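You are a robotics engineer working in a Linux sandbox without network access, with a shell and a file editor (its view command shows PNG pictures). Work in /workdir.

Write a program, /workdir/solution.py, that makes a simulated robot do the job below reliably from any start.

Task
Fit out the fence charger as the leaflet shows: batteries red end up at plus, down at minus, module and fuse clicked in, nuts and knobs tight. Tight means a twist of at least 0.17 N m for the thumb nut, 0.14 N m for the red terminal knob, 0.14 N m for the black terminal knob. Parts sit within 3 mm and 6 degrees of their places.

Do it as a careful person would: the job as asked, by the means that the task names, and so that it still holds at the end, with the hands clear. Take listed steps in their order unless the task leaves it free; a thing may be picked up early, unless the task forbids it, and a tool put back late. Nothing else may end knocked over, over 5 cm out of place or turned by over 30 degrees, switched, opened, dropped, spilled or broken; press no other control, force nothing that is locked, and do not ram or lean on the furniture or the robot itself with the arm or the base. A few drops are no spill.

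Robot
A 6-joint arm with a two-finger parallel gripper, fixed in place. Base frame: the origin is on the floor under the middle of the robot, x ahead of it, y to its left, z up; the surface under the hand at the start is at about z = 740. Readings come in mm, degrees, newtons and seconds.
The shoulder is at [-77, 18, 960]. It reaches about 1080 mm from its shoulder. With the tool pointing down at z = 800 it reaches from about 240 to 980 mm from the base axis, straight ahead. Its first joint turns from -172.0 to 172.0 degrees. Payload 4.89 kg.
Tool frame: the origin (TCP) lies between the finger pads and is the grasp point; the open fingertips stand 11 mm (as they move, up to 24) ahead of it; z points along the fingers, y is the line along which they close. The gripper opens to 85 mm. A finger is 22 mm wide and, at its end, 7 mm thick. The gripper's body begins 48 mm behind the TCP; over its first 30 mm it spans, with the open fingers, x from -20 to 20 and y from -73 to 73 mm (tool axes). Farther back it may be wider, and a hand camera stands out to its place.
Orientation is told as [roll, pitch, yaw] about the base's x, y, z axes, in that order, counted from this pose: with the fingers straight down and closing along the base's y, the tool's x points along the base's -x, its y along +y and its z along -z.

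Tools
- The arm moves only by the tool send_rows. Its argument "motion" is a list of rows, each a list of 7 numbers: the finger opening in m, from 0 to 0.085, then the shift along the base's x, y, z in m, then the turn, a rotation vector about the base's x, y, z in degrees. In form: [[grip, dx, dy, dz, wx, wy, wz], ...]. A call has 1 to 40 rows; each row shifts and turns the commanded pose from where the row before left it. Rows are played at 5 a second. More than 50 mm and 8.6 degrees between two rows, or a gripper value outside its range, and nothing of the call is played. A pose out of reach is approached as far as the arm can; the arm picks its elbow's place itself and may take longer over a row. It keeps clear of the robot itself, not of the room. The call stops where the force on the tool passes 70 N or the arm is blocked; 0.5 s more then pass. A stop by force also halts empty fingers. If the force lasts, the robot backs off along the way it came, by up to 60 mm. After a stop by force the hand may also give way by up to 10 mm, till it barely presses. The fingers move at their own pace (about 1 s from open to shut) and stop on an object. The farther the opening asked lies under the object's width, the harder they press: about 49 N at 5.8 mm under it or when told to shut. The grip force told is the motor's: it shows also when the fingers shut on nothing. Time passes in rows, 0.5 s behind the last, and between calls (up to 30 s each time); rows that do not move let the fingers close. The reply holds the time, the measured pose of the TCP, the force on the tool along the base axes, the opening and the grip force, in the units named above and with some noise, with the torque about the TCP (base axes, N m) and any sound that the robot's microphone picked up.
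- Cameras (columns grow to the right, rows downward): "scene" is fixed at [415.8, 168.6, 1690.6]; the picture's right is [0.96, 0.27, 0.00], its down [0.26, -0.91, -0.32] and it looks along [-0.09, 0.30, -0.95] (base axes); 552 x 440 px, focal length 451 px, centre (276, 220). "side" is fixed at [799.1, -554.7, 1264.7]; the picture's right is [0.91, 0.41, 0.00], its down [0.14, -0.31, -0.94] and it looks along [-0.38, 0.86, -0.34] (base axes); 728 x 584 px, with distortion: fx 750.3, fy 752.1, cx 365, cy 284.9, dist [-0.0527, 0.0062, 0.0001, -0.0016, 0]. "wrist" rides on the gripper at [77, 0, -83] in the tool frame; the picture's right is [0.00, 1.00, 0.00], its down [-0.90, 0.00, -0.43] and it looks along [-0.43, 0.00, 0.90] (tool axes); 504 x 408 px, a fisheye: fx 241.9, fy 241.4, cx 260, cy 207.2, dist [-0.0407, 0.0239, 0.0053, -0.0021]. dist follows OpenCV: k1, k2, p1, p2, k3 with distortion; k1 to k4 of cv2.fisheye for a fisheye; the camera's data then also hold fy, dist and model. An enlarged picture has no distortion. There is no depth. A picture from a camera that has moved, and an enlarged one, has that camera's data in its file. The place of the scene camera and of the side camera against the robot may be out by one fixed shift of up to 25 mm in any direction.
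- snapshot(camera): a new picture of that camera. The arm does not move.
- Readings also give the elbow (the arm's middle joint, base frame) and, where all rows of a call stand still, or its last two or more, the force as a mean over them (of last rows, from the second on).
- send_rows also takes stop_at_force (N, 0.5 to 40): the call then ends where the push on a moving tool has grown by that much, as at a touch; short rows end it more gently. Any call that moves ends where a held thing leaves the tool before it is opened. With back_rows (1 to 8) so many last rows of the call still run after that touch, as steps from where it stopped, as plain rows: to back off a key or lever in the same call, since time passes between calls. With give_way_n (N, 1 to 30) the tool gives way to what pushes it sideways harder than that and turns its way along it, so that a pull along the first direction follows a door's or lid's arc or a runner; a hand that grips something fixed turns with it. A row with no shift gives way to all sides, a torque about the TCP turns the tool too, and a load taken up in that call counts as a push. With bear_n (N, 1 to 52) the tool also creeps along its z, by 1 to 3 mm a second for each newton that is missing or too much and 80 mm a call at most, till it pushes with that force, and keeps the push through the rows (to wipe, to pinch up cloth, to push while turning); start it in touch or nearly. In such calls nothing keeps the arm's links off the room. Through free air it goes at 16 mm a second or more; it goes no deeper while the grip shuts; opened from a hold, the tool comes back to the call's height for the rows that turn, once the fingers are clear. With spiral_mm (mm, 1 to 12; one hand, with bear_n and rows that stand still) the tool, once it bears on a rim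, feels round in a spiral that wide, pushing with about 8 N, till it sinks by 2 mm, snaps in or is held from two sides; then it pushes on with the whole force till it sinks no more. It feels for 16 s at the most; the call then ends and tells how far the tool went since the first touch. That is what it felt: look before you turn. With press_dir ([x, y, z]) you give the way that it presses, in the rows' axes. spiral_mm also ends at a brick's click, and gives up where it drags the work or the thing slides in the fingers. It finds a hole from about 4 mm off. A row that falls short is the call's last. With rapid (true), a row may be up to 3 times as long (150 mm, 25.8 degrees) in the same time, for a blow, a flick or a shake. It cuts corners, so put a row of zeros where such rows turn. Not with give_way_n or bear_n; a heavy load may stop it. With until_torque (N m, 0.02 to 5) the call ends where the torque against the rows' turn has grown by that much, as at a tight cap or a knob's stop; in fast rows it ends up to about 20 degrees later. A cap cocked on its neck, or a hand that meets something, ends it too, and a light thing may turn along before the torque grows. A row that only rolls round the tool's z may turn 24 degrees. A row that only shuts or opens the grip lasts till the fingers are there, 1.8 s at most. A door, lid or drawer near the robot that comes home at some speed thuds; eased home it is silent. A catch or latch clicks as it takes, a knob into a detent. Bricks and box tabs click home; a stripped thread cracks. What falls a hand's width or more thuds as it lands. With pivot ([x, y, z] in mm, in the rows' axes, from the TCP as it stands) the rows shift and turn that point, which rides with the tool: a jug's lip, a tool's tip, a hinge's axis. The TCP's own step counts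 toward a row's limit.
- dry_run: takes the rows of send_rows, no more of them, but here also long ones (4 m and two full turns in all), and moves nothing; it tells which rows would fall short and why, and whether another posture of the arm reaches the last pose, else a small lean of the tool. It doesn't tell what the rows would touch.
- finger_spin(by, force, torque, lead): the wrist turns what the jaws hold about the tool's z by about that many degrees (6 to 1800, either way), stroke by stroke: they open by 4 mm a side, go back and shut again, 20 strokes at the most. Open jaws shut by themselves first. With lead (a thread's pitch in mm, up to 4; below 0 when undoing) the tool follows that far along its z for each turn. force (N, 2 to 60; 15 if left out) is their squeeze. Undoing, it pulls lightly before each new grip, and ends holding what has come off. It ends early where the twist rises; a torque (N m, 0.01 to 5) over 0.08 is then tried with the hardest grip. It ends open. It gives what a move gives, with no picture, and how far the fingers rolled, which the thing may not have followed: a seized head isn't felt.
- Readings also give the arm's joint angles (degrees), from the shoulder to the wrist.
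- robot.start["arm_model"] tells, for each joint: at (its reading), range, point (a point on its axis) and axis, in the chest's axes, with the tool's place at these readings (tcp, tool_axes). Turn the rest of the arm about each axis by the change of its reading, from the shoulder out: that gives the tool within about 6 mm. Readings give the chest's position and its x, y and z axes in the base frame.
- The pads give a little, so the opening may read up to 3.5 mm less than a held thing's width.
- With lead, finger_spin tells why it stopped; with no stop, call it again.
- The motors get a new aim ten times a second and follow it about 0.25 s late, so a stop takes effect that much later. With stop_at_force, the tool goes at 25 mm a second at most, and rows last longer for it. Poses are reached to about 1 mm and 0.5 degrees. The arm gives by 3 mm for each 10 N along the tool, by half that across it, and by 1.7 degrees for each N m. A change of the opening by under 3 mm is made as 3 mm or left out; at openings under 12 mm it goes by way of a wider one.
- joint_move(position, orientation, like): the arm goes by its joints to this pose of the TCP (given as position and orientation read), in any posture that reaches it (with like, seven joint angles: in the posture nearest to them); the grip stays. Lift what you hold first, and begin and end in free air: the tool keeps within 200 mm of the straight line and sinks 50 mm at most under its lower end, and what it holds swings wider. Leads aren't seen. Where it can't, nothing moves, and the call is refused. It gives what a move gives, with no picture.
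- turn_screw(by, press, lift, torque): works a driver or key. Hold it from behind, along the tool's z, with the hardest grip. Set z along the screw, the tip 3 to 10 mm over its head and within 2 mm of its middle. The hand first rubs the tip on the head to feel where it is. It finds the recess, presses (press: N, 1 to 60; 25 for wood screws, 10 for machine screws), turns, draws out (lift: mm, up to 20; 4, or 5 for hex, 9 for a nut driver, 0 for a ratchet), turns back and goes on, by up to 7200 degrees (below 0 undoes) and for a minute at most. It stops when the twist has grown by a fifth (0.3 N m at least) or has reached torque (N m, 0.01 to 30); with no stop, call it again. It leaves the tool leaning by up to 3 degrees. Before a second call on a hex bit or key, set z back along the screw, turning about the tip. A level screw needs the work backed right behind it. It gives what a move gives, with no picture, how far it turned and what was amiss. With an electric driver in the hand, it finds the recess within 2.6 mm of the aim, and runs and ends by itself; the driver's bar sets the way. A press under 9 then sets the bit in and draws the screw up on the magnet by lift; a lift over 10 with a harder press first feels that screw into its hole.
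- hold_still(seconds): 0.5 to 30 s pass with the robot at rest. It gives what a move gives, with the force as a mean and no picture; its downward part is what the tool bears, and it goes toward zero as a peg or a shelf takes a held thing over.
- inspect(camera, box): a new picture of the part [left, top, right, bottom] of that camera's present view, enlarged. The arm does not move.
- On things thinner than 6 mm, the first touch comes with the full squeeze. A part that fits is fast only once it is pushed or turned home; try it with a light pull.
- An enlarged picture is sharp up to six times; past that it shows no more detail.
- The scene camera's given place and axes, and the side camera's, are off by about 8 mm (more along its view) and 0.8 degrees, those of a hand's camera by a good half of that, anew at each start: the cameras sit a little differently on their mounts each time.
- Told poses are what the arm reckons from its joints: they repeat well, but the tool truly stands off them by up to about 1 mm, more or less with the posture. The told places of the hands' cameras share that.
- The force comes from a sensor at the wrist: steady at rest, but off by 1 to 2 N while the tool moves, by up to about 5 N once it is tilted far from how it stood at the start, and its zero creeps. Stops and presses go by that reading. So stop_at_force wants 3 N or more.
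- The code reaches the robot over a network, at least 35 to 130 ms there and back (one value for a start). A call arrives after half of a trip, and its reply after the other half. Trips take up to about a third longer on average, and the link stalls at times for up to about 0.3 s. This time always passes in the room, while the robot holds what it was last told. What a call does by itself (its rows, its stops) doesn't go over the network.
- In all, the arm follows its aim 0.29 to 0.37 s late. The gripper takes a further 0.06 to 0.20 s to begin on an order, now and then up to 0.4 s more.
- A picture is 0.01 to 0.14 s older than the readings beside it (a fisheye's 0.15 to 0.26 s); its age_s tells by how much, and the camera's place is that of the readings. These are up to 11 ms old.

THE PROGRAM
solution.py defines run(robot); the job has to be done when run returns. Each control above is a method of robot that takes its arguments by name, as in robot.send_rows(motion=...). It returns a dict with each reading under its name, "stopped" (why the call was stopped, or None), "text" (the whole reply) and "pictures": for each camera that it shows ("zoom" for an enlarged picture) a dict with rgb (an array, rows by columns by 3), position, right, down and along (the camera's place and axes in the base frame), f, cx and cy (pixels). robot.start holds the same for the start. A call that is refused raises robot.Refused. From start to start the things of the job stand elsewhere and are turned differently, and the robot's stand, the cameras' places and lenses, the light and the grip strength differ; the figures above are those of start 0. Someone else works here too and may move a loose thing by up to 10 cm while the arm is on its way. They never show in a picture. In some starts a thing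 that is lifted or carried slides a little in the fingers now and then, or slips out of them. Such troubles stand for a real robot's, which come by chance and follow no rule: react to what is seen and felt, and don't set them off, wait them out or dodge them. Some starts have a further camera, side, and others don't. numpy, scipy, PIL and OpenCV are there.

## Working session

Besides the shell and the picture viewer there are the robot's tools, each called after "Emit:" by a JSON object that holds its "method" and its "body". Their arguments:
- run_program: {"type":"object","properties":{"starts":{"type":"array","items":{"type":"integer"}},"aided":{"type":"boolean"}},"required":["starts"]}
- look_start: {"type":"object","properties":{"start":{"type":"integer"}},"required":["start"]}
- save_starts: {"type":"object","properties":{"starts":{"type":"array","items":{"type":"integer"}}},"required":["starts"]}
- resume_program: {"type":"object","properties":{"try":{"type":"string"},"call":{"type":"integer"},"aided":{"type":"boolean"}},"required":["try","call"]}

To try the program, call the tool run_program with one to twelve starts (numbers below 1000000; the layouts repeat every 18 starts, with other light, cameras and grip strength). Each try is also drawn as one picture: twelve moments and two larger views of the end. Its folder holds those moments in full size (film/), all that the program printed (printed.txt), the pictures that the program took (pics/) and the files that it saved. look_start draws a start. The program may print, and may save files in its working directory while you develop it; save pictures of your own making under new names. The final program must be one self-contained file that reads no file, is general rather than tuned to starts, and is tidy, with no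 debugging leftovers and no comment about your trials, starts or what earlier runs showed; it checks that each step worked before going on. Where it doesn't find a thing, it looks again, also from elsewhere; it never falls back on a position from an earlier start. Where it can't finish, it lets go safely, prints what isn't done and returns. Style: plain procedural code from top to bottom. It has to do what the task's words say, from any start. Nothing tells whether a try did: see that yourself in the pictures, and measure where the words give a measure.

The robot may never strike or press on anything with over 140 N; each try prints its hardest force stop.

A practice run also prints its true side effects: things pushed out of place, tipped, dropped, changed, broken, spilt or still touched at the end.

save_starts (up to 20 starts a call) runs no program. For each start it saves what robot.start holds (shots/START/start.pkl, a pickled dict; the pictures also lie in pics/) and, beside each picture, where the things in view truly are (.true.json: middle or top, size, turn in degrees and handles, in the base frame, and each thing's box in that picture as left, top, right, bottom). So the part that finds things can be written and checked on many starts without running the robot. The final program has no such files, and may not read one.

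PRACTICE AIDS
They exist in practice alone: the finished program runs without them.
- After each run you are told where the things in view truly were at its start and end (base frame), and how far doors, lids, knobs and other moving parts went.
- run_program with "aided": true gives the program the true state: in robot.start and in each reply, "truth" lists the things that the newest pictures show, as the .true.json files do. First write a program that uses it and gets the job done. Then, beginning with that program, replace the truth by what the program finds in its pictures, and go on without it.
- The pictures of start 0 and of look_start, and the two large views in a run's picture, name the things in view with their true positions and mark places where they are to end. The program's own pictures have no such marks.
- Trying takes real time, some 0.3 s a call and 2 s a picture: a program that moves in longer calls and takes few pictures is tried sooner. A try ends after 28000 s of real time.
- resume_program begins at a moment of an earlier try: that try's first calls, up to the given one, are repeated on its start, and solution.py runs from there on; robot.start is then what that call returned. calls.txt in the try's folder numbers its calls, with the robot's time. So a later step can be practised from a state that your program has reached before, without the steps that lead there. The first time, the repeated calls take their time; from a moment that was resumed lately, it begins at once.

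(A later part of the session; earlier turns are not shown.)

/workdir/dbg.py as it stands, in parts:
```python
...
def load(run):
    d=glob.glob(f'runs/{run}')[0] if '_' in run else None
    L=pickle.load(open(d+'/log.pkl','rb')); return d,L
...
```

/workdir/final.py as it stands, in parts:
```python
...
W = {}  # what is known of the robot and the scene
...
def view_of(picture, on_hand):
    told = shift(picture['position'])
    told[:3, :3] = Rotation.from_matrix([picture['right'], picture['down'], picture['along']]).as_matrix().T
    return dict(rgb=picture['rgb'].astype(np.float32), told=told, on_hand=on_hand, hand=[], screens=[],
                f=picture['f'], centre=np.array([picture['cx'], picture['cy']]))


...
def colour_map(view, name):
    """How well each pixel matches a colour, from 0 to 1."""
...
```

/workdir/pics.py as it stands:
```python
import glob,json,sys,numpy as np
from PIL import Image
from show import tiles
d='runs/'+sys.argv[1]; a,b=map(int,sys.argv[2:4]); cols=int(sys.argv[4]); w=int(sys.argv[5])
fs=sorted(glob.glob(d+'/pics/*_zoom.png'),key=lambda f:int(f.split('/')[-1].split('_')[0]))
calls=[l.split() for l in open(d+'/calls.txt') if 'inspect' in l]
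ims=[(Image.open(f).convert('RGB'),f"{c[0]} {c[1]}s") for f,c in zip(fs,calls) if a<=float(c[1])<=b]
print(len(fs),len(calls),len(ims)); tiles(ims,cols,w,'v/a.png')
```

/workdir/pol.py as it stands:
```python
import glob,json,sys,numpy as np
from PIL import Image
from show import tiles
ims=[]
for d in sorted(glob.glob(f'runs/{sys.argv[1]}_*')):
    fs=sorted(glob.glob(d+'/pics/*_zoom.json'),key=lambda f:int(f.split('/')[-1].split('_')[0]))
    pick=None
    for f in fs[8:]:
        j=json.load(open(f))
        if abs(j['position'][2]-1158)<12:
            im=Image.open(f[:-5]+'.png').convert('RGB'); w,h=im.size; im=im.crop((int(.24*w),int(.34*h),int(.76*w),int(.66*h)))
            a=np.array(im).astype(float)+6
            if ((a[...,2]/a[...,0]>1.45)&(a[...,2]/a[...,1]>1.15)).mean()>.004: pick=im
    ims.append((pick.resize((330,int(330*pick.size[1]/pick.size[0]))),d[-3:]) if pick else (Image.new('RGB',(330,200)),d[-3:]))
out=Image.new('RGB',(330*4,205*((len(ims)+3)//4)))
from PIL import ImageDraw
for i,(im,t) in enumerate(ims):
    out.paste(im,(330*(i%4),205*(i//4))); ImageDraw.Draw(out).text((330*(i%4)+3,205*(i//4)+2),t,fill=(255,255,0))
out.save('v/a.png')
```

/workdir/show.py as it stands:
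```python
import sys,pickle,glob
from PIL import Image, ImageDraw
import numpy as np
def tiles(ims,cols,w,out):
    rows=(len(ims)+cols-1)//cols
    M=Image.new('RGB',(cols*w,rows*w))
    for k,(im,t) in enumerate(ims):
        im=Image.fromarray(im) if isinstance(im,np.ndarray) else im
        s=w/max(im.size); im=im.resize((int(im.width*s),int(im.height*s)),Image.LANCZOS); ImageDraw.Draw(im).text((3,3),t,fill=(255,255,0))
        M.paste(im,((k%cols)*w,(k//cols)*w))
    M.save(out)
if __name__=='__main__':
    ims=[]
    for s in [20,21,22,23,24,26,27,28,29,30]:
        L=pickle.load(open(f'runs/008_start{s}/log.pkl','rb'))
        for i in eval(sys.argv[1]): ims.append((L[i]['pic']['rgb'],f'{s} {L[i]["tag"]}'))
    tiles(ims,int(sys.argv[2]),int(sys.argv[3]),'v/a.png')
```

```bash
cd /workdir; sed -n '560,1130p' p2.py
```

```text
    up = max(pose[:3, :3].T * np.sign(pose[2, :3, None]), key=lambda axis: axis[2])
    if kind in ROUND:
        pose = oriented(pose[:3, 3], np.cross(pose[:3, 2], Z), pose[:3, 2])
    elif up[2] > .997:  # what lies almost flat on one of its faces is taken to lie flat
        pose = shift(place) @ turn(np.degrees(np.cross(up, Z))) @ shift(-place) @ pose
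    forget([t for t in W['things'] if t['kind'] != 'holder' and norm(place_of(t) - place) < 18] or [thing])
    W['things'].append(dict(kind=kind, pose=pose, score=score, view=views[-1]))
    return W['things'][-1]


def confirmed(kind, swing, dismissed):
    """The handiest known part of this kind that a closer look still shows, or None."""
    def merit(thing):
        place = place_of(thing)
        troubles = sum(norm(place - other[:3, 3]) < 35 for other in W['troubles'])
        nearness = .3 * on_case(thing) + .3 * among_the_kit(thing) - norm(place - W['shoulder']) / 2e3
        return thing['score'] + nearness - .15 * troubles

    for _ in range(6):
        guesses = [t for t in W['things'] if t['kind'] == kind and all(norm(place_of(t) - d) > 15 for d in dismissed)]
        if not guesses:
            break
        guess = max(guesses, key=merit)
        view = look_at(place_of(guess), 290, swing)
        if view:
            take_in(view)
        seen = [t for t in W['things'] if t['kind'] == kind and view and t['view'] is view
                and norm(place_of(t) - place_of(guess)) < 60]
        nearest = thing = min(seen, key=lambda t: norm(place_of(t) - place_of(guess)), default=None)
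        if kind == W['astray'] or (thing and (thing['score'] < LEAST_SCORE[kind] + .08 or not among_the_kit(thing))):
            thing = examine(thing or guess)
        if thing:
            W['ends'] = [min(W['ends'][0], along_bench(thing)), max(W['ends'][1], along_bench(thing))]
            forget([t for t in W['things'] if on_case(t) and t is not thing])
            return thing
        dismissed.append(place_of(guess))
        forget([guess, nearest])
    return None


def find(kind):
    """A loose part of this kind. If none is known, the table and the case are searched, from two sides."""
    for swing in ((0, 40, -40)[len(W['troubles']) % 3], 55):
        dismissed = []
        for place in ['known'] + SURVEY[:3] + ['case'] + SURVEY[3:]:
            if place == 'case':
                W['astray'] = kind
                survey_case(kind, refind_case(swing))
            elif place != 'known':
                survey([place], swing)
            thing = confirmed(kind, swing, dismissed)
            if thing:
                return thing
    raise LookupError(f'no loose {kind} is to be seen')


def height_on(kind, seat, view):
    """How far over its seat a part stands in a view; None if it is not there."""
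    if view is None:
        return None
    others = planes_at([('case', W['case'])] + [(k, W['case'] @ s) for k, s in W['fitted'] if s is not seat])
    poses = [raised(W['case'] @ seat, height) for height in np.arange(0, ENTRY[kind] + 3, 2.)]
    pose, score = best_match(kind, poses, view, 0, others, freedoms=FREE[:3] * [[.03], [.03], [1]])
    height = pose[2, 3] - poses[0][2, 3]
    print('  seen', kind, 'height', round(height, 1), 'score', round(score, 2))  # dbg
    return height if score > (LEAST_SCORE[kind] if kind in THREADED else .4) else None


# ------------------------------------------------------------------ choosing grips

def open_seats(kind):
    if kind == 'battery':
        seats = [shift([*bore, -BORE_DEPTH]) if plus else shift([*bore, BATTERY_LENGTH - BORE_DEPTH]) @ UPTURNED
                 for bore, plus in zip(BORES, W['plus'])]
    else:
        seats = SEATS[kind]
    return [seat for seat in seats if not any(k == kind and norm(s[:2, 3] - seat[:2, 3]) < 1 for k, s in W['fitted'])]


def turns_of(kind):
    """The turns about its own axis after which a part is the same."""
    return [turn(angle * Z) for angle in range(0, 360, 15 if kind in ROUND else 180)]


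def grips_on(kind, pose, bounds):
    """The ways in which the hand can take a part in this pose, easiest first."""
    (thin, wide), heights = GRIPS[kind]
    axis, corners = pose[:3, 2], np.vstack(corners_at([(kind, pose)]))
    standing = abs(axis[2]) > .7
    leans = [45 if kind == 'battery' or axis[2] < .9 else 25] if standing else [35, 45, 55] + [70] * (kind == 'fuse')
    leans = [0] + leans + [-lean for lean in leans]
    if kind in ROUND:
        closings = [(pose[:3, :3] @ towards(angle), thin, leans, None) for angle in range(0, 180, 15)]
        closings = closings if standing else [min(closings, key=lambda closing: abs(closing[0][2]))]
    else:
        closings = [(pose[:3, 1], thin, leans, None), (pose[:3, 0], wide, leans, None)]
    closings.append((axis, length_of(kind), (0, 30, -30, 45, -45), length_of(kind) / 2 * Z))
    if kind == 'cover' and axis[2] < -.7:  # open side up, it is taken by an end wall
        leans = np.array([45, -45, 35, -35]) - np.degrees(np.arcsin(pose[2, 1]))
        closings = [(pose[:3, 0], 3, leans, [x, 0, 9]) for x in (-84.5, 84.5)]
    elif kind == 'cover' and not standing:  # on its side, by the ends of its handle
        closings = [(pose[:3, 0], 52, np.sign(pose[2, 1]) * np.array([35, 45, 55]), 39.5 * Z)]
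    grips = []
    for (closing, width, leans, point), sign in itertools.product(closings, (1, -1)):
        for lean in leans if width and abs(closing[2]) < .4 else ():
            up = (Z - closing[2] * closing) / norm(closing[:2])
            z = turn(lean * closing)[:3, :3] @ -up
            height = heights[int(z @ axis > -.5) + int(z @ axis > .5)]
            if kind in THREADED and .4 < abs(z @ axis) < .87:  # a leaning finger must not reach past the far end
                height = 13.5 if z @ axis < 0 else length_of(kind) - 13.5
            pinch = apply(pose, height * Z if point is None else point)
            tool = oriented(pinch - GRIP_AHEAD * z, np.cross(sign * closing, z), z)
            lowest = (apply(tool, finger_pieces(round(width))[0]) @ up).min()
            least_lift = max(0., (corners @ up).min() + 1.5 - lowest)
            overlap = (corners @ up).max() - lowest - least_lift
            lifts = [0] + [lift for lift in (1.5, 4, 9) if overlap > 5 + 1.5 * lift]
            cost = awkwardness(tool) + 2 * (closing is axis) + 3 * (0 < abs(lean) < 35) + 10 * abs(closing[2])
            options = [dict(tool=shift((least_lift + lift) * up + aside * np.cross(closing, up)) @ tool,
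                            cost=cost + lift / 2 + abs(aside) + (16 - spare) / 8 + 4 * (spare < 8),
                            opening=width + spare)
                       for spare in (16, 11, 8, 5) for lift in lifts for aside in (0, 6, -6)]
            grip = cheapest(options, lambda option: tightness(option['tool'], width, option['opening'], bounds))
            if grip:
                grips.append(dict(grip, width=width, hold=inv(pose) @ grip['tool'], kind=kind, origin=pose))
    return sorted(grips, key=lambda grip: grip['cost'])


def placing_for(grip, bounds, spares=(6,)):
    """The best open seat for a gripped part, with how far short of it and how wide the hand is to let go."""
    kind, options = grip['kind'], []
    for seat, own_turn in itertools.product(open_seats(kind), turns_of(kind)):
        tool = W['case'] @ seat @ own_turn @ grip['hold']
        cost = awkwardness(tool)
        if kind == 'battery':  # far bores first, so that no battery stands in the way of the next
            cost += (900 - norm(apply(W['case'], seat[:3, 3] * [1, 1, 0]) - W['shoulder'])) / 40
        for short, spare in itertools.product(SHORT_OF_SEAT[kind], spares):
            options.append(dict(seat=seat @ own_turn, short=short, spare=spare, tool=raised(tool, short),
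                                cost=cost + short / (1 if kind in PLUGS else 6) + 6 - spare))
    return cheapest(options, lambda o: tightness(o['tool'], grip['width'], grip['width'] + o['spare'], bounds))


def grip_for_seat(grips, bounds):
    """The best of the easiest few grips that take a part straight to a seat, or None."""
    placings = ((grip, placing_for(grip, bounds)) for grip in grips)
    plans = itertools.islice(((grip['cost'] + way['cost'], grip) for grip, way in placings if way), 3)
    return min(plans, key=lambda plan: plan[0], default=(0, None))[1]


def rests_for(kind, bounds):
    """Poses in which a part may be set down to be taken anew, handiest first."""
    if kind == 'fuse':
        yield from W['case'] @ FUSE_ON_COVER
    spots = [spot for spot in W['bare'].values() if spot is not None
             and np.sort(distances(spot[None] + 10 * Z, bounds)[:, 0])[1] > max(65, size_of(kind) / 2 + 25)]
    spots.sort(key=lambda spot: norm(spot - W['bench'][:3, 3]) + 2 * abs(norm((spot - W['shoulder'])[:2]) - 560))
    for (orientation, height, period), spot in itertools.product(SET_DOWN[kind], spots[:24:3]):
        for yaw in (0, 180, 30, -30, 150, -150, 60, -60, 120, -120, 90, -90) if period else (0,):
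            rest = turn((heading(W['shoulder'] - spot) + 90 + yaw) * Z) @ orientation
            yield shift(spot + height * Z - middle_of(kind, rest) * [1, 1, 0]) @ rest


def ways_to_set_down(kind, grips, bounds, short=1.5):
    """For each resting pose that can be reached to within so much, the best grip and the part's pose."""
    for pose in rests_for(kind, bounds):
        options = [dict(grip=grip, pose=pose @ own_turn, tool=raised(pose @ own_turn @ grip['hold'], short))
                   for grip in grips for own_turn in turns_of(kind)]
        options = [dict(option, cost=option['grip']['cost'] + awkwardness(option['tool']))
                   for option in options if abs(option['tool'][2, 1]) < .1]
        best = cheapest(options, lambda o: tightness(o['tool'], o['grip']['width'], o['grip']['width'] + 9, bounds))
        if best:
            yield best['grip'], best['pose']


def plan_for(thing, choosy):
    """A grip that takes a part straight to a seat, or else a grip and a better place from which to take it."""
    kind, bounds = thing['kind'], obstacles(but=thing)
    grips = grips_on(kind, thing['pose'], bounds)
    direct = grip_for_seat(grips, bounds)
    poor = direct and (direct['cost'] > grips[0]['cost'] + 4 if kind in PLUGS else direct['hold'][2, 2] > -.8)
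    if direct and not (poor and choosy):
        return direct, None
    plans = [(direct, None)] if direct else []
    for grip, rest in ways_to_set_down(kind, grips, bounds):
        askew = (nudged(rest, by * FREE[5]) for by in (-5, 5))
        if all(grip_for_seat(grips_on(kind, pose, bounds), bounds) for pose in askew):
            return grip, rest
        plans.append((grip, rest))
    plans = plans or list(itertools.islice(ways_to_set_down(kind, grips, bounds, 9.), 1))
    if not plans:
        W['troubles'].append(shift(place_of(thing)))
        raise RuntimeError(f'there is no room to grip the {kind}')
    return plans[0]


# ------------------------------------------------------------------ handling parts

def pick_up(thing, grip):
    kind, W['aim'] = thing['kind'], grip['tool']
    travel(raised(grip['tool'], HOVER), grip['opening'])
    view = hand_view(np.vstack(corners_at([(kind, thing['pose'])])), 55)
    others = planes_at([('case', W['case'])] + [(t['kind'], t['pose']) for t in W['things'] if t is not thing])
    pose, score = best_match(kind, [thing['pose']], view, 6, others)
    print('  close look', twist_between(thing['pose'], pose).round(1), round(score, 2))  # dbg
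    if score < min(LEAST_SCORE[kind] - .1, .4):
        raise RuntimeError(f'the {kind} is no longer where it was')
    if not right_way_up(kind, pose, view) and kind != W['astray']:
        raise RuntimeError(f'the {kind} lies another way than it seemed')
    if kind == 'battery' or grip['tool'][2, 2] > -.87:  # one slanted view cannot tell height from distance
        joint, support = refine(kind, pose, [view, thing['view']], UPRIGHT_MOVES, 3., others)
        pose = joint if support > .55 else pose
    thing['pose'], tool = pose, pose @ grip['hold']
    moved = norm(tool[:3, 3] - grip['tool'][:3, 3]) > 2
    if moved and tightness(tool, grip['width'], grip['opening'], obstacles(but=thing)) == np.inf:
        raise RuntimeError(f'the {kind} has to be taken another way')
    settle(raised(tool, 36))
    touched = lower(32, 5., 4.)
    if not touched:
        settle(raised(tool, 4))
        touched = lower(4, 4., 1.)
    if touched and height_over(tool) > 2.5:
        raise RuntimeError(f'something is in the way of the fingers at the {kind}')
    if touched:
        move(raised(W['tool'], 1.5), pause=1)
    hold = inv(pose) @ W['tool']
    hold = hold @ shift((inv(hold) - inv(grip['hold']))[1, 3] * Y)  # the fingers centre the part
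    jaws(grip['width'] - 9, pause=2)
    print('  gripped', kind, 'gap', W['gap'], 'force', W['force'].round(1), 'touched', touched)  # dbg
    if abs(W['gap'] - grip['width'] + .5) > 3.5:
        jaws(grip['opening'])
        raise RuntimeError(f'the fingers did not get hold of the {kind}')
    forget([thing])
    W['held'] = dict(grip, hold=hold, origin=pose)
    if send([3 * FREE[2]] * 3, stop_at_force=25.):
        move(tool, pause=1)
        let_go(grip['opening'] - grip['width'])
        raise RuntimeError(f'the {kind} is held fast')
    send([12 * FREE[2]] * 4)


def measure_hold():
    """Measures how the held part sits between the fingers. The farther it has slid, the plainer that must show."""
    held = W['held']
    kind, expected = held['kind'], W['tool'] @ inv(held['hold'])
    x, y, z = W['tool'][:3, :3].T
    pinch, none = apply(W['tool'], GRIP_AHEAD * Z), np.zeros(3)
    view = hand_view(np.vstack(corners_at([(kind, expected)])))
    freedoms = np.array([np.r_[.15 * x, none], np.r_[.15 * z, none], np.r_[.05 * y, none],
                         np.r_[.2 * np.radians(np.cross(y, expected[:3, 3] - pinch)), .2 * y], np.r_[none, .05 * z]])
    fits = [refine(kind, expected, [view], freedoms * [[.3], [.15], [1], [.05], [.3]], 1.5),
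            refine(kind, expected, [view], freedoms, 2.5)]
    for angles in ([0], range(-40, 41, 5)):
        poses = [shift(pinch) @ turn(angle * y) @ shift(-pinch) @ expected for angle in angles]
        pose = best_match(kind, poses, view, 12, margin=1.8, plane=W['tool'] @ ON_SIDE, freedoms=freedoms)[0]
        fits.append(refine(kind, pose, [view], freedoms, 1.5))

    def merit(pose, support):
        slide, tilt = middle_of(kind, pose) - middle_of(kind, expected), twist_between(expected, pose)[3:]
        return support + match(kind, pose, view, 1.8, none[None])[0] - .04 * norm(slide) - .02 * norm(tilt)

    pose, support = max(fits, key=lambda fit: merit(*fit))
    print('  hold', (inv(W['tool']) @ pose)[:3, 3].round(1) - inv(held['hold'])[:3, 3].round(1), (W['tool'][:3, :3].T @ twist_between(expected, pose)[3:]).round(1), round(support, 2), [k for k, f in enumerate(fits) if f[0] is pose])  # dbg
    if support > .4:
        held['hold'] = inv(pose) @ W['tool']


def let_go(spare):
    width, W['held'] = W['held']['width'], None
    jaws(width + spare, pause=1)


def set_down(pose):
    """Sets the held part down in this pose."""
    kind = W['held']['kind']
    travel(raised(pose @ W['held']['hold'], HOVER))
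    measure_hold()
    settle(raised(pose @ W['held']['hold'], 14))
    zero = W['force']
    lower(17)
    ease(zero)
    let_go(9)
    if kind == 'cover':  # a finger may be inside it
        move(W['tool'] @ shift(-40 * Z), 12., pause=1)
    withdraw()
    W['things'].append(dict(kind=kind, pose=pose, score=1.2, view=None))


def line_up():
    """Carries the held part over an open seat and measures both there; gives the placing."""
    kind, case_looks = W['held']['kind'], 2
    for _ in range(5):
        placing = placing_for(W['held'], obstacles(), (6, 4, 3))
        if placing is None:
            raise RuntimeError(f'the {kind} cannot reach its seat in this grip')
        W['aim'], seated = placing['tool'], W['case'] @ placing['seat']
        above = raised(seated @ W['held']['hold'], ENTRY[kind] + 45)
        if case_looks:
            travel(shift(-125 * W['bench'][:3, 1] * (kind == 'cover')) @ above)  # the cover would hide the case
            around = level_grid(np.r_[seated[:2, 3], W['case'][2, 3]], 70, 140).reshape(-1, 3)
            case_looks = 0 if track_case(hand_view(around)) else case_looks - 1
        if case_looks:
            refind_case()
            continue
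        if norm(twist_between(W['tool'], above)) > 3:
            travel(above)
        before = W['held']['hold']
        measure_hold()
        change = twist_between(before, W['held']['hold'])
        if norm(change[:3]) < 5 and norm(change[3:]) < 6:
            return placing
    raise RuntimeError(f'the {kind} does not sit still in the fingers')


def push(force, zero, most_depth):
    """Pushes down step by step to a click, a force or a depth; gives how far it went on after it first bore."""
    start, bearing = W['tool'], None
    for _ in range(18):
        pressure = W['force'][2] - zero[2]
        if bearing is None and pressure > 3:
            bearing = W['tool']
        if 'snap' in W['heard'] or pressure > force or -height_over(start) > most_depth:
            break
        send([-1.1 * FREE[2]] * 2 + [STILL] * 2)
        print('    push', round(-height_over(start), 1), (W['force'] - zero).round(1), W['heard'])  # dbg
    advance = -height_over(start if bearing is None else bearing)
    ease(zero)
    return advance


# Where a part is tried, as distance and direction from the seat's middle, and with which multiple of the usual push.
TRIALS = ([(0, 0, 1)] + [(1.5, angle, 1) for angle in (90, 270, 0, 180)] + [(0, 0, 1.8)]
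          + [(2.1, angle, 1.3) for angle in range(45, 360, 90)] + [(3.2, angle, 1.3) for angle in range(0, 360, 45)])


def feel_in(placing):
    """Lowers the held part into or onto its seat. Where it lands on the rim, it is tried round about."""
    kind, entry = W['held']['kind'], ENTRY[W['held']['kind']]
    for number, (radius, angle, harder) in enumerate(TRIALS):
        goal = W['case'] @ shift(radius * towards(angle)) @ placing['seat'] @ W['held']['hold']
        settle(raised(goal, entry + 3.5))
        zero = W['force']
        lower(entry + 3.5 - placing['short'], 4.5 * (1 if kind in PLUGS else harder))
        inside = height_over(goal) < entry - (6 if kind in THREADED else 3)
        if kind in PLUGS and not inside:  # a socket resists from its mouth on, but gives way
            inside = push(15 * harder, zero, 4.5) > 2.2
        print('  try', number, 'in by', round(entry - height_over(goal), 1), inside, 'force', (W['force'] - zero).round(1), 'off', twist_between(goal, W['tool'])[:2].round(1), W['heard'])  # dbg
        if inside:
            return goal, zero
        move(raised(W['tool'], 6), pause=2)
        if number % 3 == 0:
            measure_hold()
    raise RuntimeError(f'the {kind} does not go onto its seat')


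def put_in():
    """Takes the held part to a seat and lets it go there; gives the seat."""
    kind, placing = W['held']['kind'], line_up()
    W['heard'] = ''
    goal, zero = feel_in(placing)
    if kind in PLUGS:
        push(46., zero, height_over(goal) - (placing['short'] or -3))
    elif kind not in THREADED:
        for _ in range(3):
            left = height_over(goal) - placing['short']
            if left > 1.5:
                ease(zero)
                lower(left, 8.)
                print('  again', round(height_over(goal) - placing['short'], 1), (W['force'] - zero).round(1))  # dbg
    ease(zero)
    let_go(placing['spare'])
    if kind not in THREADED:
        withdraw()
    return placing['seat']


# ------------------------------------------------------------------ making parts fast

def press_top(kind, seat, height, force):
    """Presses with the fingertips on a part that stands up to so high over its seat; gives how high it then is."""
    seated = W['case'] @ seat
    top = np.vstack(corners_at([(kind, seated)]))[:, 2].max()
    zero = press_point(np.r_[seated[:2, 3], top + height], height + 6)
    push(force, zero, W['tool'][2, 3] - tip_of(0) - top + 4)
    left = W['tool'][2, 3] - tip_of(0) - top
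    withdraw()
    print('  pressed', kind, round(left, 1), W['heard'])  # dbg
    return left


def roll(angle, step=24., **options):
    count = int(np.ceil(abs(angle) / step))
    return send([np.r_[0, 0, 0, angle / count * W['tool'][:3, 2]]] * count + [STILL], **options)


def tighten(kind, first, last):
    """Turns on in small steps with the hardest grip; gives the greatest twist reached."""
    width, wanted = GRIPS[kind][0][0], LEAST_TWIST[kind] + .11
    if spin_of(W['tool']) > last - 70:
        roll(max(first, last - 90) - spin_of(W['tool']))
    rest = np.mean([note(W['robot'].hold_still(seconds=.5))['wrist_torque'][2] for _ in range(2)])
    jaws(width - 9, pause=1)
    twists = [0.]
    while max(twists) < wanted and max(twists[-8:]) + (len(twists) < 9) > .06 and spin_of(W['tool']) < last - 3:
        roll(4. if max(twists[-3:]) < .14 else 1.5)
        twists.append(W['twist'] - rest)
        print('    tighten', round(spin_of(W['tool']), 1), round(twists[-1], 3), W['gap'], W['heard'])  # dbg
        if sum(twist > wanted - .05 for twist in twists) > 4:
            break
    jaws(width + 8, pause=1)
    return max(twists)


def screw_home(kind, seat):
    """Runs a nut or knob down its thread, stroke by stroke, and tightens it. False if that fails."""
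    width = GRIPS[kind][0][0]
    place = (W['case'] @ seat)[:3, 3] + ((3.5 if kind == 'nut' else 6.) + tip_of(width)) * Z
    bounds = obstacles()
    free = [spin for spin in range(-160, 161, 10) if clearance(stance(place, -Z, spin), width + 9, bounds) > 2.5]
    arc = max(np.split(free, np.flatnonzero(np.diff(free) > 10) + 1), key=len)
    if len(arc) < 5:
        raise RuntimeError(f'there is no room to turn the {kind}')
    first, last = arc[0] + 4, arc[-1] - 4
    W['opening'] = width + 9.
    if W['tool'][2, 2] > -.99 or norm(W['tool'][:3, 3] - place) > 20 or not first <= spin_of(W['tool']) <= last:
        withdraw(40)
        travel(stance(place + 45 * Z, -Z, first))
    settle(stance(np.r_[place[:2], W['tool'][2, 3]], -Z, spin_of(W['tool'])))
    if lower(W['tool'][2, 3] - place[2], 5., 4.):
        withdraw()
        return False
    turned = 0.  # dbg
    for _ in range(int(3600 / (last - first)) + 2):
        if spin_of(W['tool']) > first + 5:
            roll(first - spin_of(W['tool']))
        if norm(W['tool'][:3, 3] - place) > 1.3:
            settle(stance(place, -Z, spin_of(W['tool'])))
        zero, rest, begun = W['force'], W['twist'], spin_of(W['tool'])  # dbg
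        jaws(width - 5)
        if W['squeeze'] < 10 or W['gap'] < width - 3.5:
            break
        stopped = roll(last - spin_of(W['tool']), until_torque=.1)
        turned += spin_of(W['tool']) - begun  # dbg
        print('  stroke', round(turned), 'twist', round(W['twist'] - rest, 3), 'force', (W['force'] - zero).round(1), 'gap', W['gap'], (stopped or '')[:40], W['heard'])  # dbg
        jaws(width + 8)
        twist = tighten(kind, first, last) if 'torque' in (stopped or '') else 0.
        if twist > LEAST_TWIST[kind] + .06:
            print('  screwed', kind, round(turned))  # dbg
            print(f'The {kind} is tightened to {twist:.2f} N m.')
            withdraw()
            return True
    jaws(width + 8)
    withdraw()
    return False


def height_seen(kind, seat):
    """How far over its seat a part stands; looked at from more sides unless it is plainly home. None if it is gone."""
    corners = np.vstack(corners_at([(kind, W['case'] @ seat)]))
    heights = [height_on(kind, seat, hand_view(corners, 60))]
    for swing in (0, 60, -60):
        if heights[-1] is None or (heights[-1] > 2.5 and kind in THREADED):
            heights.append(height_on(kind, seat, look_at(corners.mean(0), 220, swing, 25, 70)))
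    return min((height for height in heights if height is not None), default=None)


def make_fast(kind, seat):
    """Sees to it that a part which was let go at its seat is home. False if it is not there."""
    if kind in PLUGS and 'snap' in W['heard']:
        return True
    tight = kind in THREADED and screw_home(kind, seat)
    height = height_seen(kind, seat)
    if kind in THREADED:
        if height is not None and (height > 2.5 or not tight):
            raise RuntimeError(f'the {kind} is not screwed home')
        return tight
    if kind in PLUGS:
        height = press_top(kind, seat, ENTRY[kind], 50.)
    elif height is None or height < -2.5:  # what does not show plainly is felt for
        height = press_top(kind, seat, ENTRY[kind], 0.)
    elif height > 2.5:
        height = press_top(kind, seat, height, 25. if kind == 'cover' else 50.)
    return -4 < height <= 2.5 or (kind in PLUGS and 'snap' in W['heard'])


# ------------------------------------------------------------------ the job

ORDER = ['battery'] * 6 + ['cover', 'nut', 'nut', 'module', 'fuse', 'red knob', 'black knob']


def missing():
    kinds = list(ORDER)
    for kind, _ in W['fitted']:
        kinds.remove(kind)
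    return kinds


def free_the_hand():
    """Lifts the hand clear and puts a held part back where it came from."""
    if W['tool'][2, 3] < W['table'] + 150:
        if not W['held'] and W['opening'] < W['gap'] - 2:
            jaws(W['gap'] + 8)
        withdraw()
    if W['held']:
        set_down(W['held']['origin'])


def fetch(kind):
    """Gets a part of this kind into the hand, in a grip that takes it to a seat."""
    for moves in range(5):
        thing = find(kind)
        grip, rest = plan_for(thing, choosy=moves < (1 if kind in PLUGS else 3 if kind in THREADED else 0))
        print(kind, 'at', place_of(thing).round(), round(thing['score'], 2), 'grip', grip['width'], grip['opening'], round(grip['cost'], 1), 'lean', round(np.degrees(np.arccos(min(1, -grip['tool'][2, 2])))), 'rest', rest is not None)  # dbg
        pick_up(thing, grip)
        if rest is None:
            return
        W['aim'] = rest @ grip['hold']
        set_down(rest)
    raise RuntimeError(f'the {kind} cannot be taken in a fitting grip')


def review_batteries():
    """Makes sure that all batteries are in the right way up before the cover hides them."""
    doubtful = [seat for _, seat in W['fitted']]
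    for swing in (0, 60, -60):
        view = refind_case(swing)
        doubtful = [seat for seat in doubtful if not battery_shows(view, seat)]
        if not doubtful:
            return
    W['fitted'] = [(kind, seat) for kind, seat in W['fitted'] if not any(seat is other for other in doubtful)]
    raise LookupError('a battery is missing or the wrong way up')


def fit(kind):
    """Fits one part of this kind, starting afresh whenever something goes amiss."""
    seat = None
    if W['astray'] != kind:
        W['astray'] = None
    for attempt in range(14):
        W['aim'] = None
        try:
            if attempt:
                spot = apply(inv(W['bench']), W['tool'][:3, 3])[:2]
                free_the_hand()
                view = refind_case()
                if seat is None and kind == 'battery':  # it may have dropped right into a bore
                    seat = next((s for s in open_seats(kind) if battery_shows(view, s)), None)
                if seat is None:
                    survey_case(kind, view)
                    survey([spot])
            elif kind == 'cover':
                review_batteries()
            if seat is None:
                fetch(kind)
                seat = put_in()
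            if make_fast(kind, seat):
                W['fitted'].append((kind, seat))
                print('fitted', kind)  # dbg
                return
            seat = None
            raise RuntimeError(f'the {kind} is not on its seat')
        except (RuntimeError, ValueError, W['robot'].Refused) as trouble:
            print(f'Trying again: {trouble}.')
            W['troubles'] += [W['aim']] * (W['aim'] is not None)
            W['astray'] = kind
    raise LookupError(f'the {kind} could not be fitted')


def begin(robot):
    W.clear()
    W.update(robot=robot, mount=np.eye(4), table=740., wood=np.float32([.39, -.44, 4.5]), heard='', held=None,
             things=[], fitted=[], cells=[], troubles=[], aim=None, astray=None, tray=[], bare={}, ends=[-300., 300.],
             lens=robot.start['pictures']['wrist'],
```

```bash
cd /workdir; python pics.py 030_start506 0 75 5 300
```

```text
104 104 11
```

View /workdir/v/a.png

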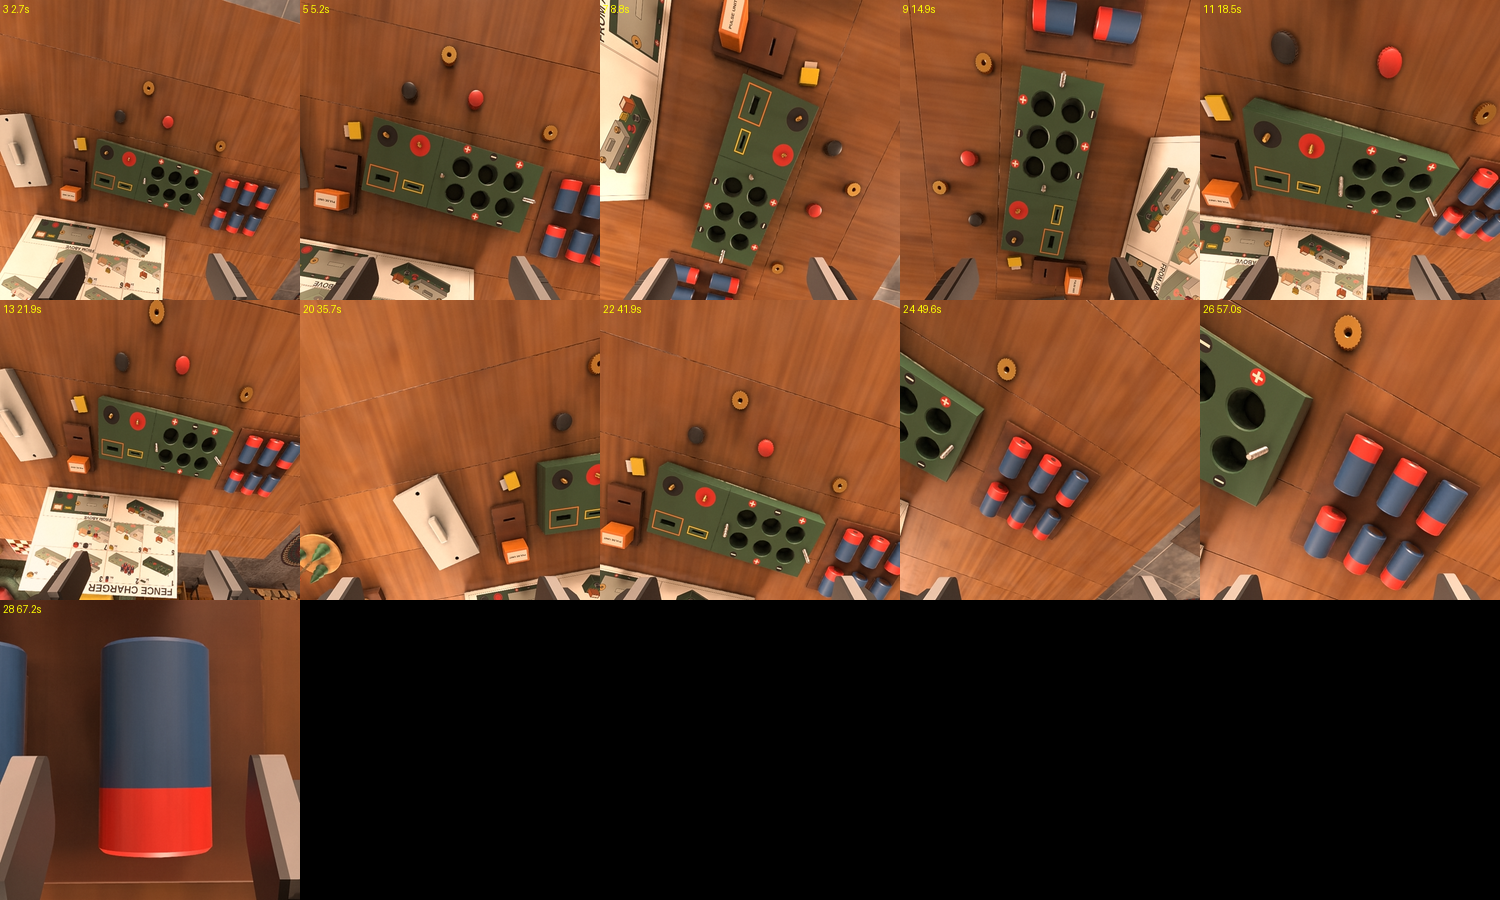

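```bash
cd /workdir; sed -n '1130,1200p' p2.py; cat stub.py; cat t25.py; cat build.py
```

```text
             lens=robot.start['pictures']['wrist'],
             shoulder=np.array(robot.start['chest position']) + robot.start['arm_model']['point'][0])
    note(robot.start)
    W['opening'] = min(85., W['gap'])
    W['camera'] = inv(W['tool']) @ view_of(W['lens'], True)['told']
    W['case'] = W['bench'] = W['leaflet'] = shift(-1000 * Z)


def run(robot):
    begin(robot)
    try:
        find_case()
        calibrate()
        survey(SURVEY[:3])
        for kind in ORDER:
            fit(kind)
    except (RuntimeError, ValueError, LookupError, robot.Refused) as trouble:
        print(f'Stopped: {trouble}.')
    try:
        free_the_hand()
        if W['case'][2, 3] > 0:
            look_at(W['case'][:3, 3], 380)
    except (RuntimeError, ValueError, robot.Refused) as trouble:
        print(f'The hand stays where it is: {trouble}.')
    print('Not done: ' + ', '.join(missing()) if missing() else 'Done: the fence charger is fitted out.')
import sys; sys.path.insert(0,'/workdir')
import dev
def run(robot): dev.go(robot)
from dbg import *
import core
def why(tool,gap,bounds,names=None):
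    arm,mg=arm_at(tool)
    if mg<0: return 'reach'
    balls=np.vstack([np.c_[apply(tool,HAND_BALLS[:,:3]),HAND_BALLS[:,3]],arm]); d=distances(balls[:,:3],bounds)-balls[:,3]
    i,j=np.unravel_index(d.argmin(),d.shape)
    pts=apply(tool,np.vstack(finger_pieces(round(gap)))); e=distances(pts,bounds); k,l=np.unravel_index(e.argmin(),e.shape)
    return f'ball{j}-b{i}{(2*bounds[1][i]).round()} {d.min():.1f} finger-b{k}{(2*bounds[1][k]).round()} {e.min():.1f}'
def study(run,n,kind):
    d,L=load(run); W.clear(); W.update(after(L,n)); th=max([t for t in W['things'] if t['kind']==kind],key=lambda t:t['score'])
    print('==',run,n,place_of(th),'case y toward robot:',W['case'][:3,1]@(W['shoulder']-W['case'][:3,3])>0,'axis heading rel',wrap(heading(th['pose'][:3,2])-heading(W['shoulder']-place_of(th))).round())
    b=obstacles(but=th)
    for g in grips_on(kind,th["pose"],b):
        s=''
        for seat in open_seats(kind)[:1]:
            for t in turns_of(kind):
                tool=W['case']@seat@t@g['hold']; back=-tool[:3,2]; lean=np.degrees(np.arccos(back[2]))
                if lean<80: s+=f"\n      lean {lean:.0f} aside {wrap(heading(back)-heading(W['shoulder']-tool[:3,3])):.0f} spin {spin_of(tool):.0f} awk {awkwardness(tool):.1f} "+why(tool,g['width']+6,b)
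        if s: print('  grip',g['width'],round(g['cost'],1),'lean',np.degrees(np.arccos(-g['tool'][2,2])).round(),'spin',round(spin_of(g['tool'])),s)
if __name__=='__main__':
    study('010_start3',370,'fuse'); study('010_start9',614,'module')
import re,py_compile,sys
src=open('p1.py').read()+open('p2.py').read()
out='\n'.join(l for l in src.split('\n') if not l.rstrip().endswith('# dbg'))
open('final.py','w').write(out)
py_compile.compile('final.py',doraise=True)
print(len(out.split('\n')),'lines; long:',[i+1 for i,l in enumerate(out.split('\n')) if len(l)>120])
```

```bash
cd /workdir; cat > u1.py <<'EOF'
from dbg import *
import sys
def raw(run,k):
    d='runs/'+run
    fs=sorted(glob.glob(d+'/pics/*_zoom.png'),key=lambda f:int(f.split('/')[-1].split('_')[0]))
    f=fs[k]; j=json.load(open(f[:-4]+'.json')); j['rgb']=np.array(Image.open(f).convert('RGB'))
    v=view_of(j,True); v['im']=j['rgb'].copy(); return v
if __name__=='__main__':
    W.update(mount=np.eye(4),table=737.,wood=np.float32([.39,-.44,4.5]),astray=None)
    ims=[]
    for k in (0,1,6,7):
        v=raw('030_start506',k); m=colour_map(v,'orange'); print(k,W['wood'])
        t=v['tones']; rgb=v['rgb']; r,g,b=np.log(rgb+6).transpose(2,0,1)
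        print('median raw',np.median(r-g),np.median(b-g), ((abs(r-g-.42)<.14)&(abs(b-g+.48)<.2)).mean())
        ims+=[(v['im'],str(k)),(np.uint8(255*np.dstack([m]*3)),'orange'),(np.uint8(255*np.dstack([colour_map(v,'wood')]*3)),'wood')]
    tiles(ims,6,280,'v/a.png')
EOF
python u1.py
```

```text
0 [ 0.39 -0.44  4.5 ]
median raw 0.5768876 -0.5955088 0.10391077727387252
1 [ 0.39 -0.44  4.5 ]
median raw 0.5705447 -0.56737757 0.16751307004283195
6 [ 0.39 -0.44  4.5 ]
median raw 0.57273483 -0.6131046 0.24073286722096246
7 [ 0.39 -0.44  4.5 ]
median raw 0.5806689 -0.60263324 0.09502551020408163
```

View /workdir/v/a.png

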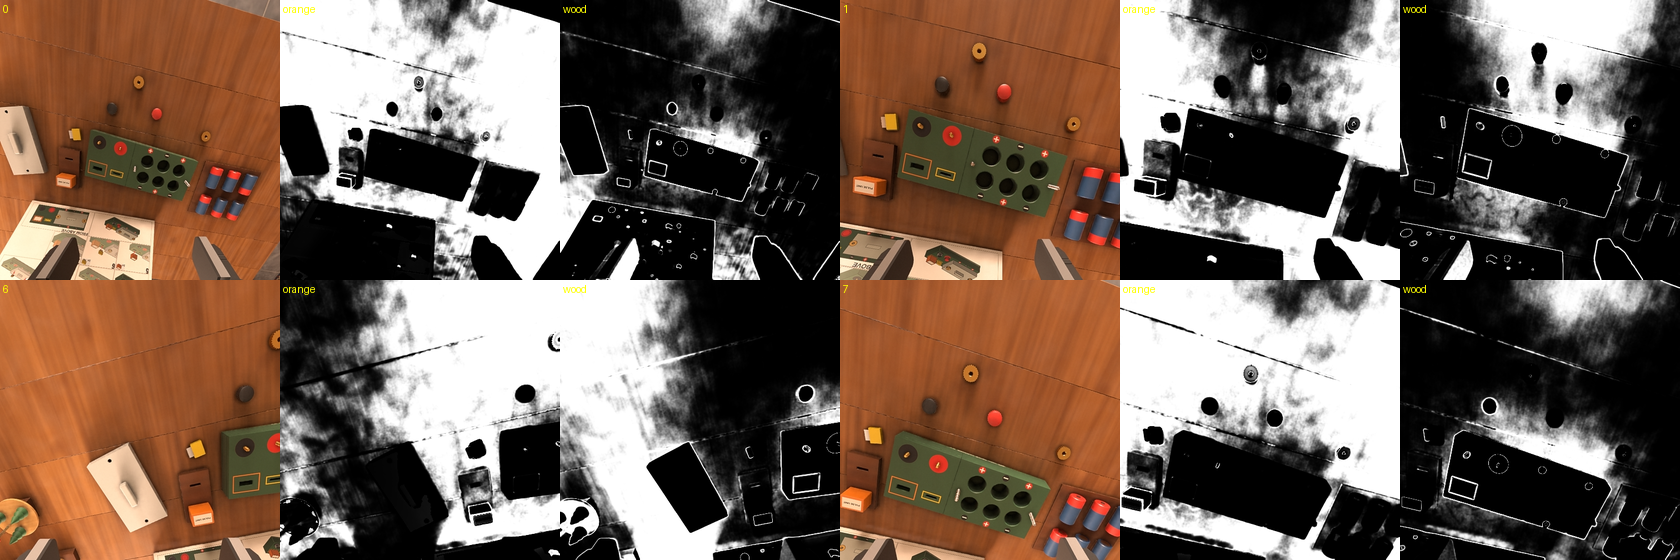

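```bash
cd /workdir; cat > u2.py <<'EOF'
import glob,json,numpy as np,cv2
from PIL import Image
np.set_printoptions(suppress=True,precision=2,linewidth=200)
def tone(f):
    rgb=cv2.GaussianBlur(np.array(Image.open(f).convert('RGB')).astype(np.float32),(0,0),1.)
    r,g,b=np.log(rgb+6).transpose(2,0,1); t=np.dstack([r-g,b-g,g])[::2,::2]
    c=np.array([.42,-.48])
    w=(abs(t[...,:2]-c)<[.3,.4]).all(2); c=np.median(t[w],0)
    for _ in range(3):
        w=(abs(t[...,:2]-c[:2])<[.14,.2]).all(2); c=np.median(t[w],0)
    return c,w.mean()
seen={}
for d in sorted(glob.glob('runs/*_start*')):
    s=int(d.split('start')[1])
    fs=sorted(glob.glob(d+'/pics/*_zoom.png'),key=lambda f:int(f.split('/')[-1].split('_')[0]))
    if s in seen or len(fs)<30: continue
    seen[s]=tone(fs[0])
for d in sorted(glob.glob('shots/*')):
    s=int(d.split('/')[1]); f=glob.glob(d+'/pics/*wrist.png')
    if s not in seen and f: seen[s]=tone(f[0])
a=sorted(seen.items(),key=lambda kv:kv[1][0][0])
print(len(a))
for s,(c,m) in a[:8]+a[-10:]: print(s,c,round(m,2))
a=sorted(seen.items(),key=lambda kv:kv[1][0][1]); print()
for s,(c,m) in a[:6]+a[-6:]: print(s,c,round(m,2))
a=sorted(seen.items(),key=lambda kv:kv[1][0][2]); print()
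for s,(c,m) in a[:4]+a[-4:]: print(s,c,round(m,2))
T=np.array([v[0] for v in seen.values()]); print(T.mean(0),T.std(0))
EOF
python u2.py; ls shots | wc -l; grep -n "W\['wood'\]\|np.log\|\['rgb'\]" p1.py p2.py
```

```text
129
427 [ 0.28 -0.38  4.53] 0.66
110 [ 0.32 -0.42  4.54] 0.7
301 [ 0.32 -0.41  4.43] 0.69
302 [ 0.34 -0.42  4.53] 0.68
514 [ 0.35 -0.41  4.52] 0.71
415 [ 0.35 -0.45  4.38] 0.73
269 [ 0.35 -0.37  4.5 ] 0.7
241 [ 0.36 -0.39  4.47] 0.7
411 [ 0.48 -0.55  4.34] 0.69
240 [ 0.48 -0.53  4.4 ] 0.69
303 [ 0.48 -0.55  4.41] 0.7
257 [ 0.48 -0.52  4.38] 0.73
406 [ 0.49 -0.49  4.39] 0.73
213 [ 0.5  -0.51  4.32] 0.67
409 [ 0.5  -0.56  4.44] 0.7
509 [ 0.5  -0.6   4.31] 0.7
108 [ 0.52 -0.62  4.5 ] 0.7
506 [ 0.59 -0.62  4.42] 0.7

108 [ 0.52 -0.62  4.5 ] 0.7
506 [ 0.59 -0.62  4.42] 0.7
509 [ 0.5  -0.6   4.31] 0.7
263 [ 0.45 -0.57  4.41] 0.67
10 [ 0.44 -0.56  4.47] 0.72
409 [ 0.5  -0.56  4.44] 0.7
214 [ 0.37 -0.39  4.36] 0.7
407 [ 0.36 -0.39  4.44] 0.65
241 [ 0.36 -0.39  4.47] 0.7
427 [ 0.28 -0.38  4.53] 0.66
269 [ 0.35 -0.37  4.5 ] 0.7
14 [ 0.36 -0.37  4.68] 0.7

507 [ 0.4  -0.48  4.21] 0.68
209 [ 0.4  -0.48  4.25] 0.68
300 [ 0.44 -0.53  4.26] 0.7
401 [ 0.45 -0.52  4.27] 0.73
230 [ 0.42 -0.5   4.69] 0.71
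237 [ 0.45 -0.55  4.73] 0.69
305 [ 0.42 -0.52  4.73] 0.68
261 [ 0.43 -0.53  4.77] 0.67
[ 0.42 -0.49  4.47] [0.04 0.05 0.1 ]
18
p1.py:249:    return dict(rgb=picture['rgb'].astype(np.float32), told=told, on_hand=on_hand, hand=[], screens=[],
p1.py:274:    return np.array(view['rgb'].shape[1::-1])
p1.py:288:    mask = np.zeros(view['rgb'].shape[:2], np.uint8)
p1.py:298:        rgb = cv2.GaussianBlur(view['rgb'], (0, 0), 1.)
p1.py:299:        r, g, b = np.log(rgb + 6).transpose(2, 0, 1)
p1.py:303:            W['wood'] = np.median(tones[wood], axis=0)
p1.py:304:        sums = np.dstack([(tones - W['wood']) * wood[..., None], np.float32(wood)])[::8, ::8]
p1.py:306:        view['tones'] = tones - W['wood'] - sums[..., :3] / (sums[..., 3:] + .1)
p1.py:371:    profile = sum(sample(view['rgb'], line + k * along) for k in (-1, 0, 1)) / 3
p1.py:432:            contrast = np.clip(norm(sample(view['rgb'], inner) - sample(view['rgb'], outer), axis=2) / 40, 0, 1)
p1.py:459:        inner, outer = np.median(sample(view['rgb'], project(view, rings)).sum(2), axis=1).reshape(2, 2)
p1.py:462:    inner, outer = np.median(sample(view['rgb'], project(view, rings)).sum(2), axis=1)
p1.py:605:    r, g, _ = sample(view['rgb'], pixels).mean(1).T + 6
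p1.py:606:    redness = np.log(r / g)
p1.py:615:    end, around = np.log(np.median(sample(view['rgb'], project(view, apply(W['case'], rings))), axis=1) + 6)
p2.py:300:    middle = np.clip((pixels.min(0) + pixels.max(0)) / 2, half, np.array(lens['rgb'].shape[1::-1]) - half)
```

```bash
cd /workdir; python pol.py 030
```

```text
(no output)
```

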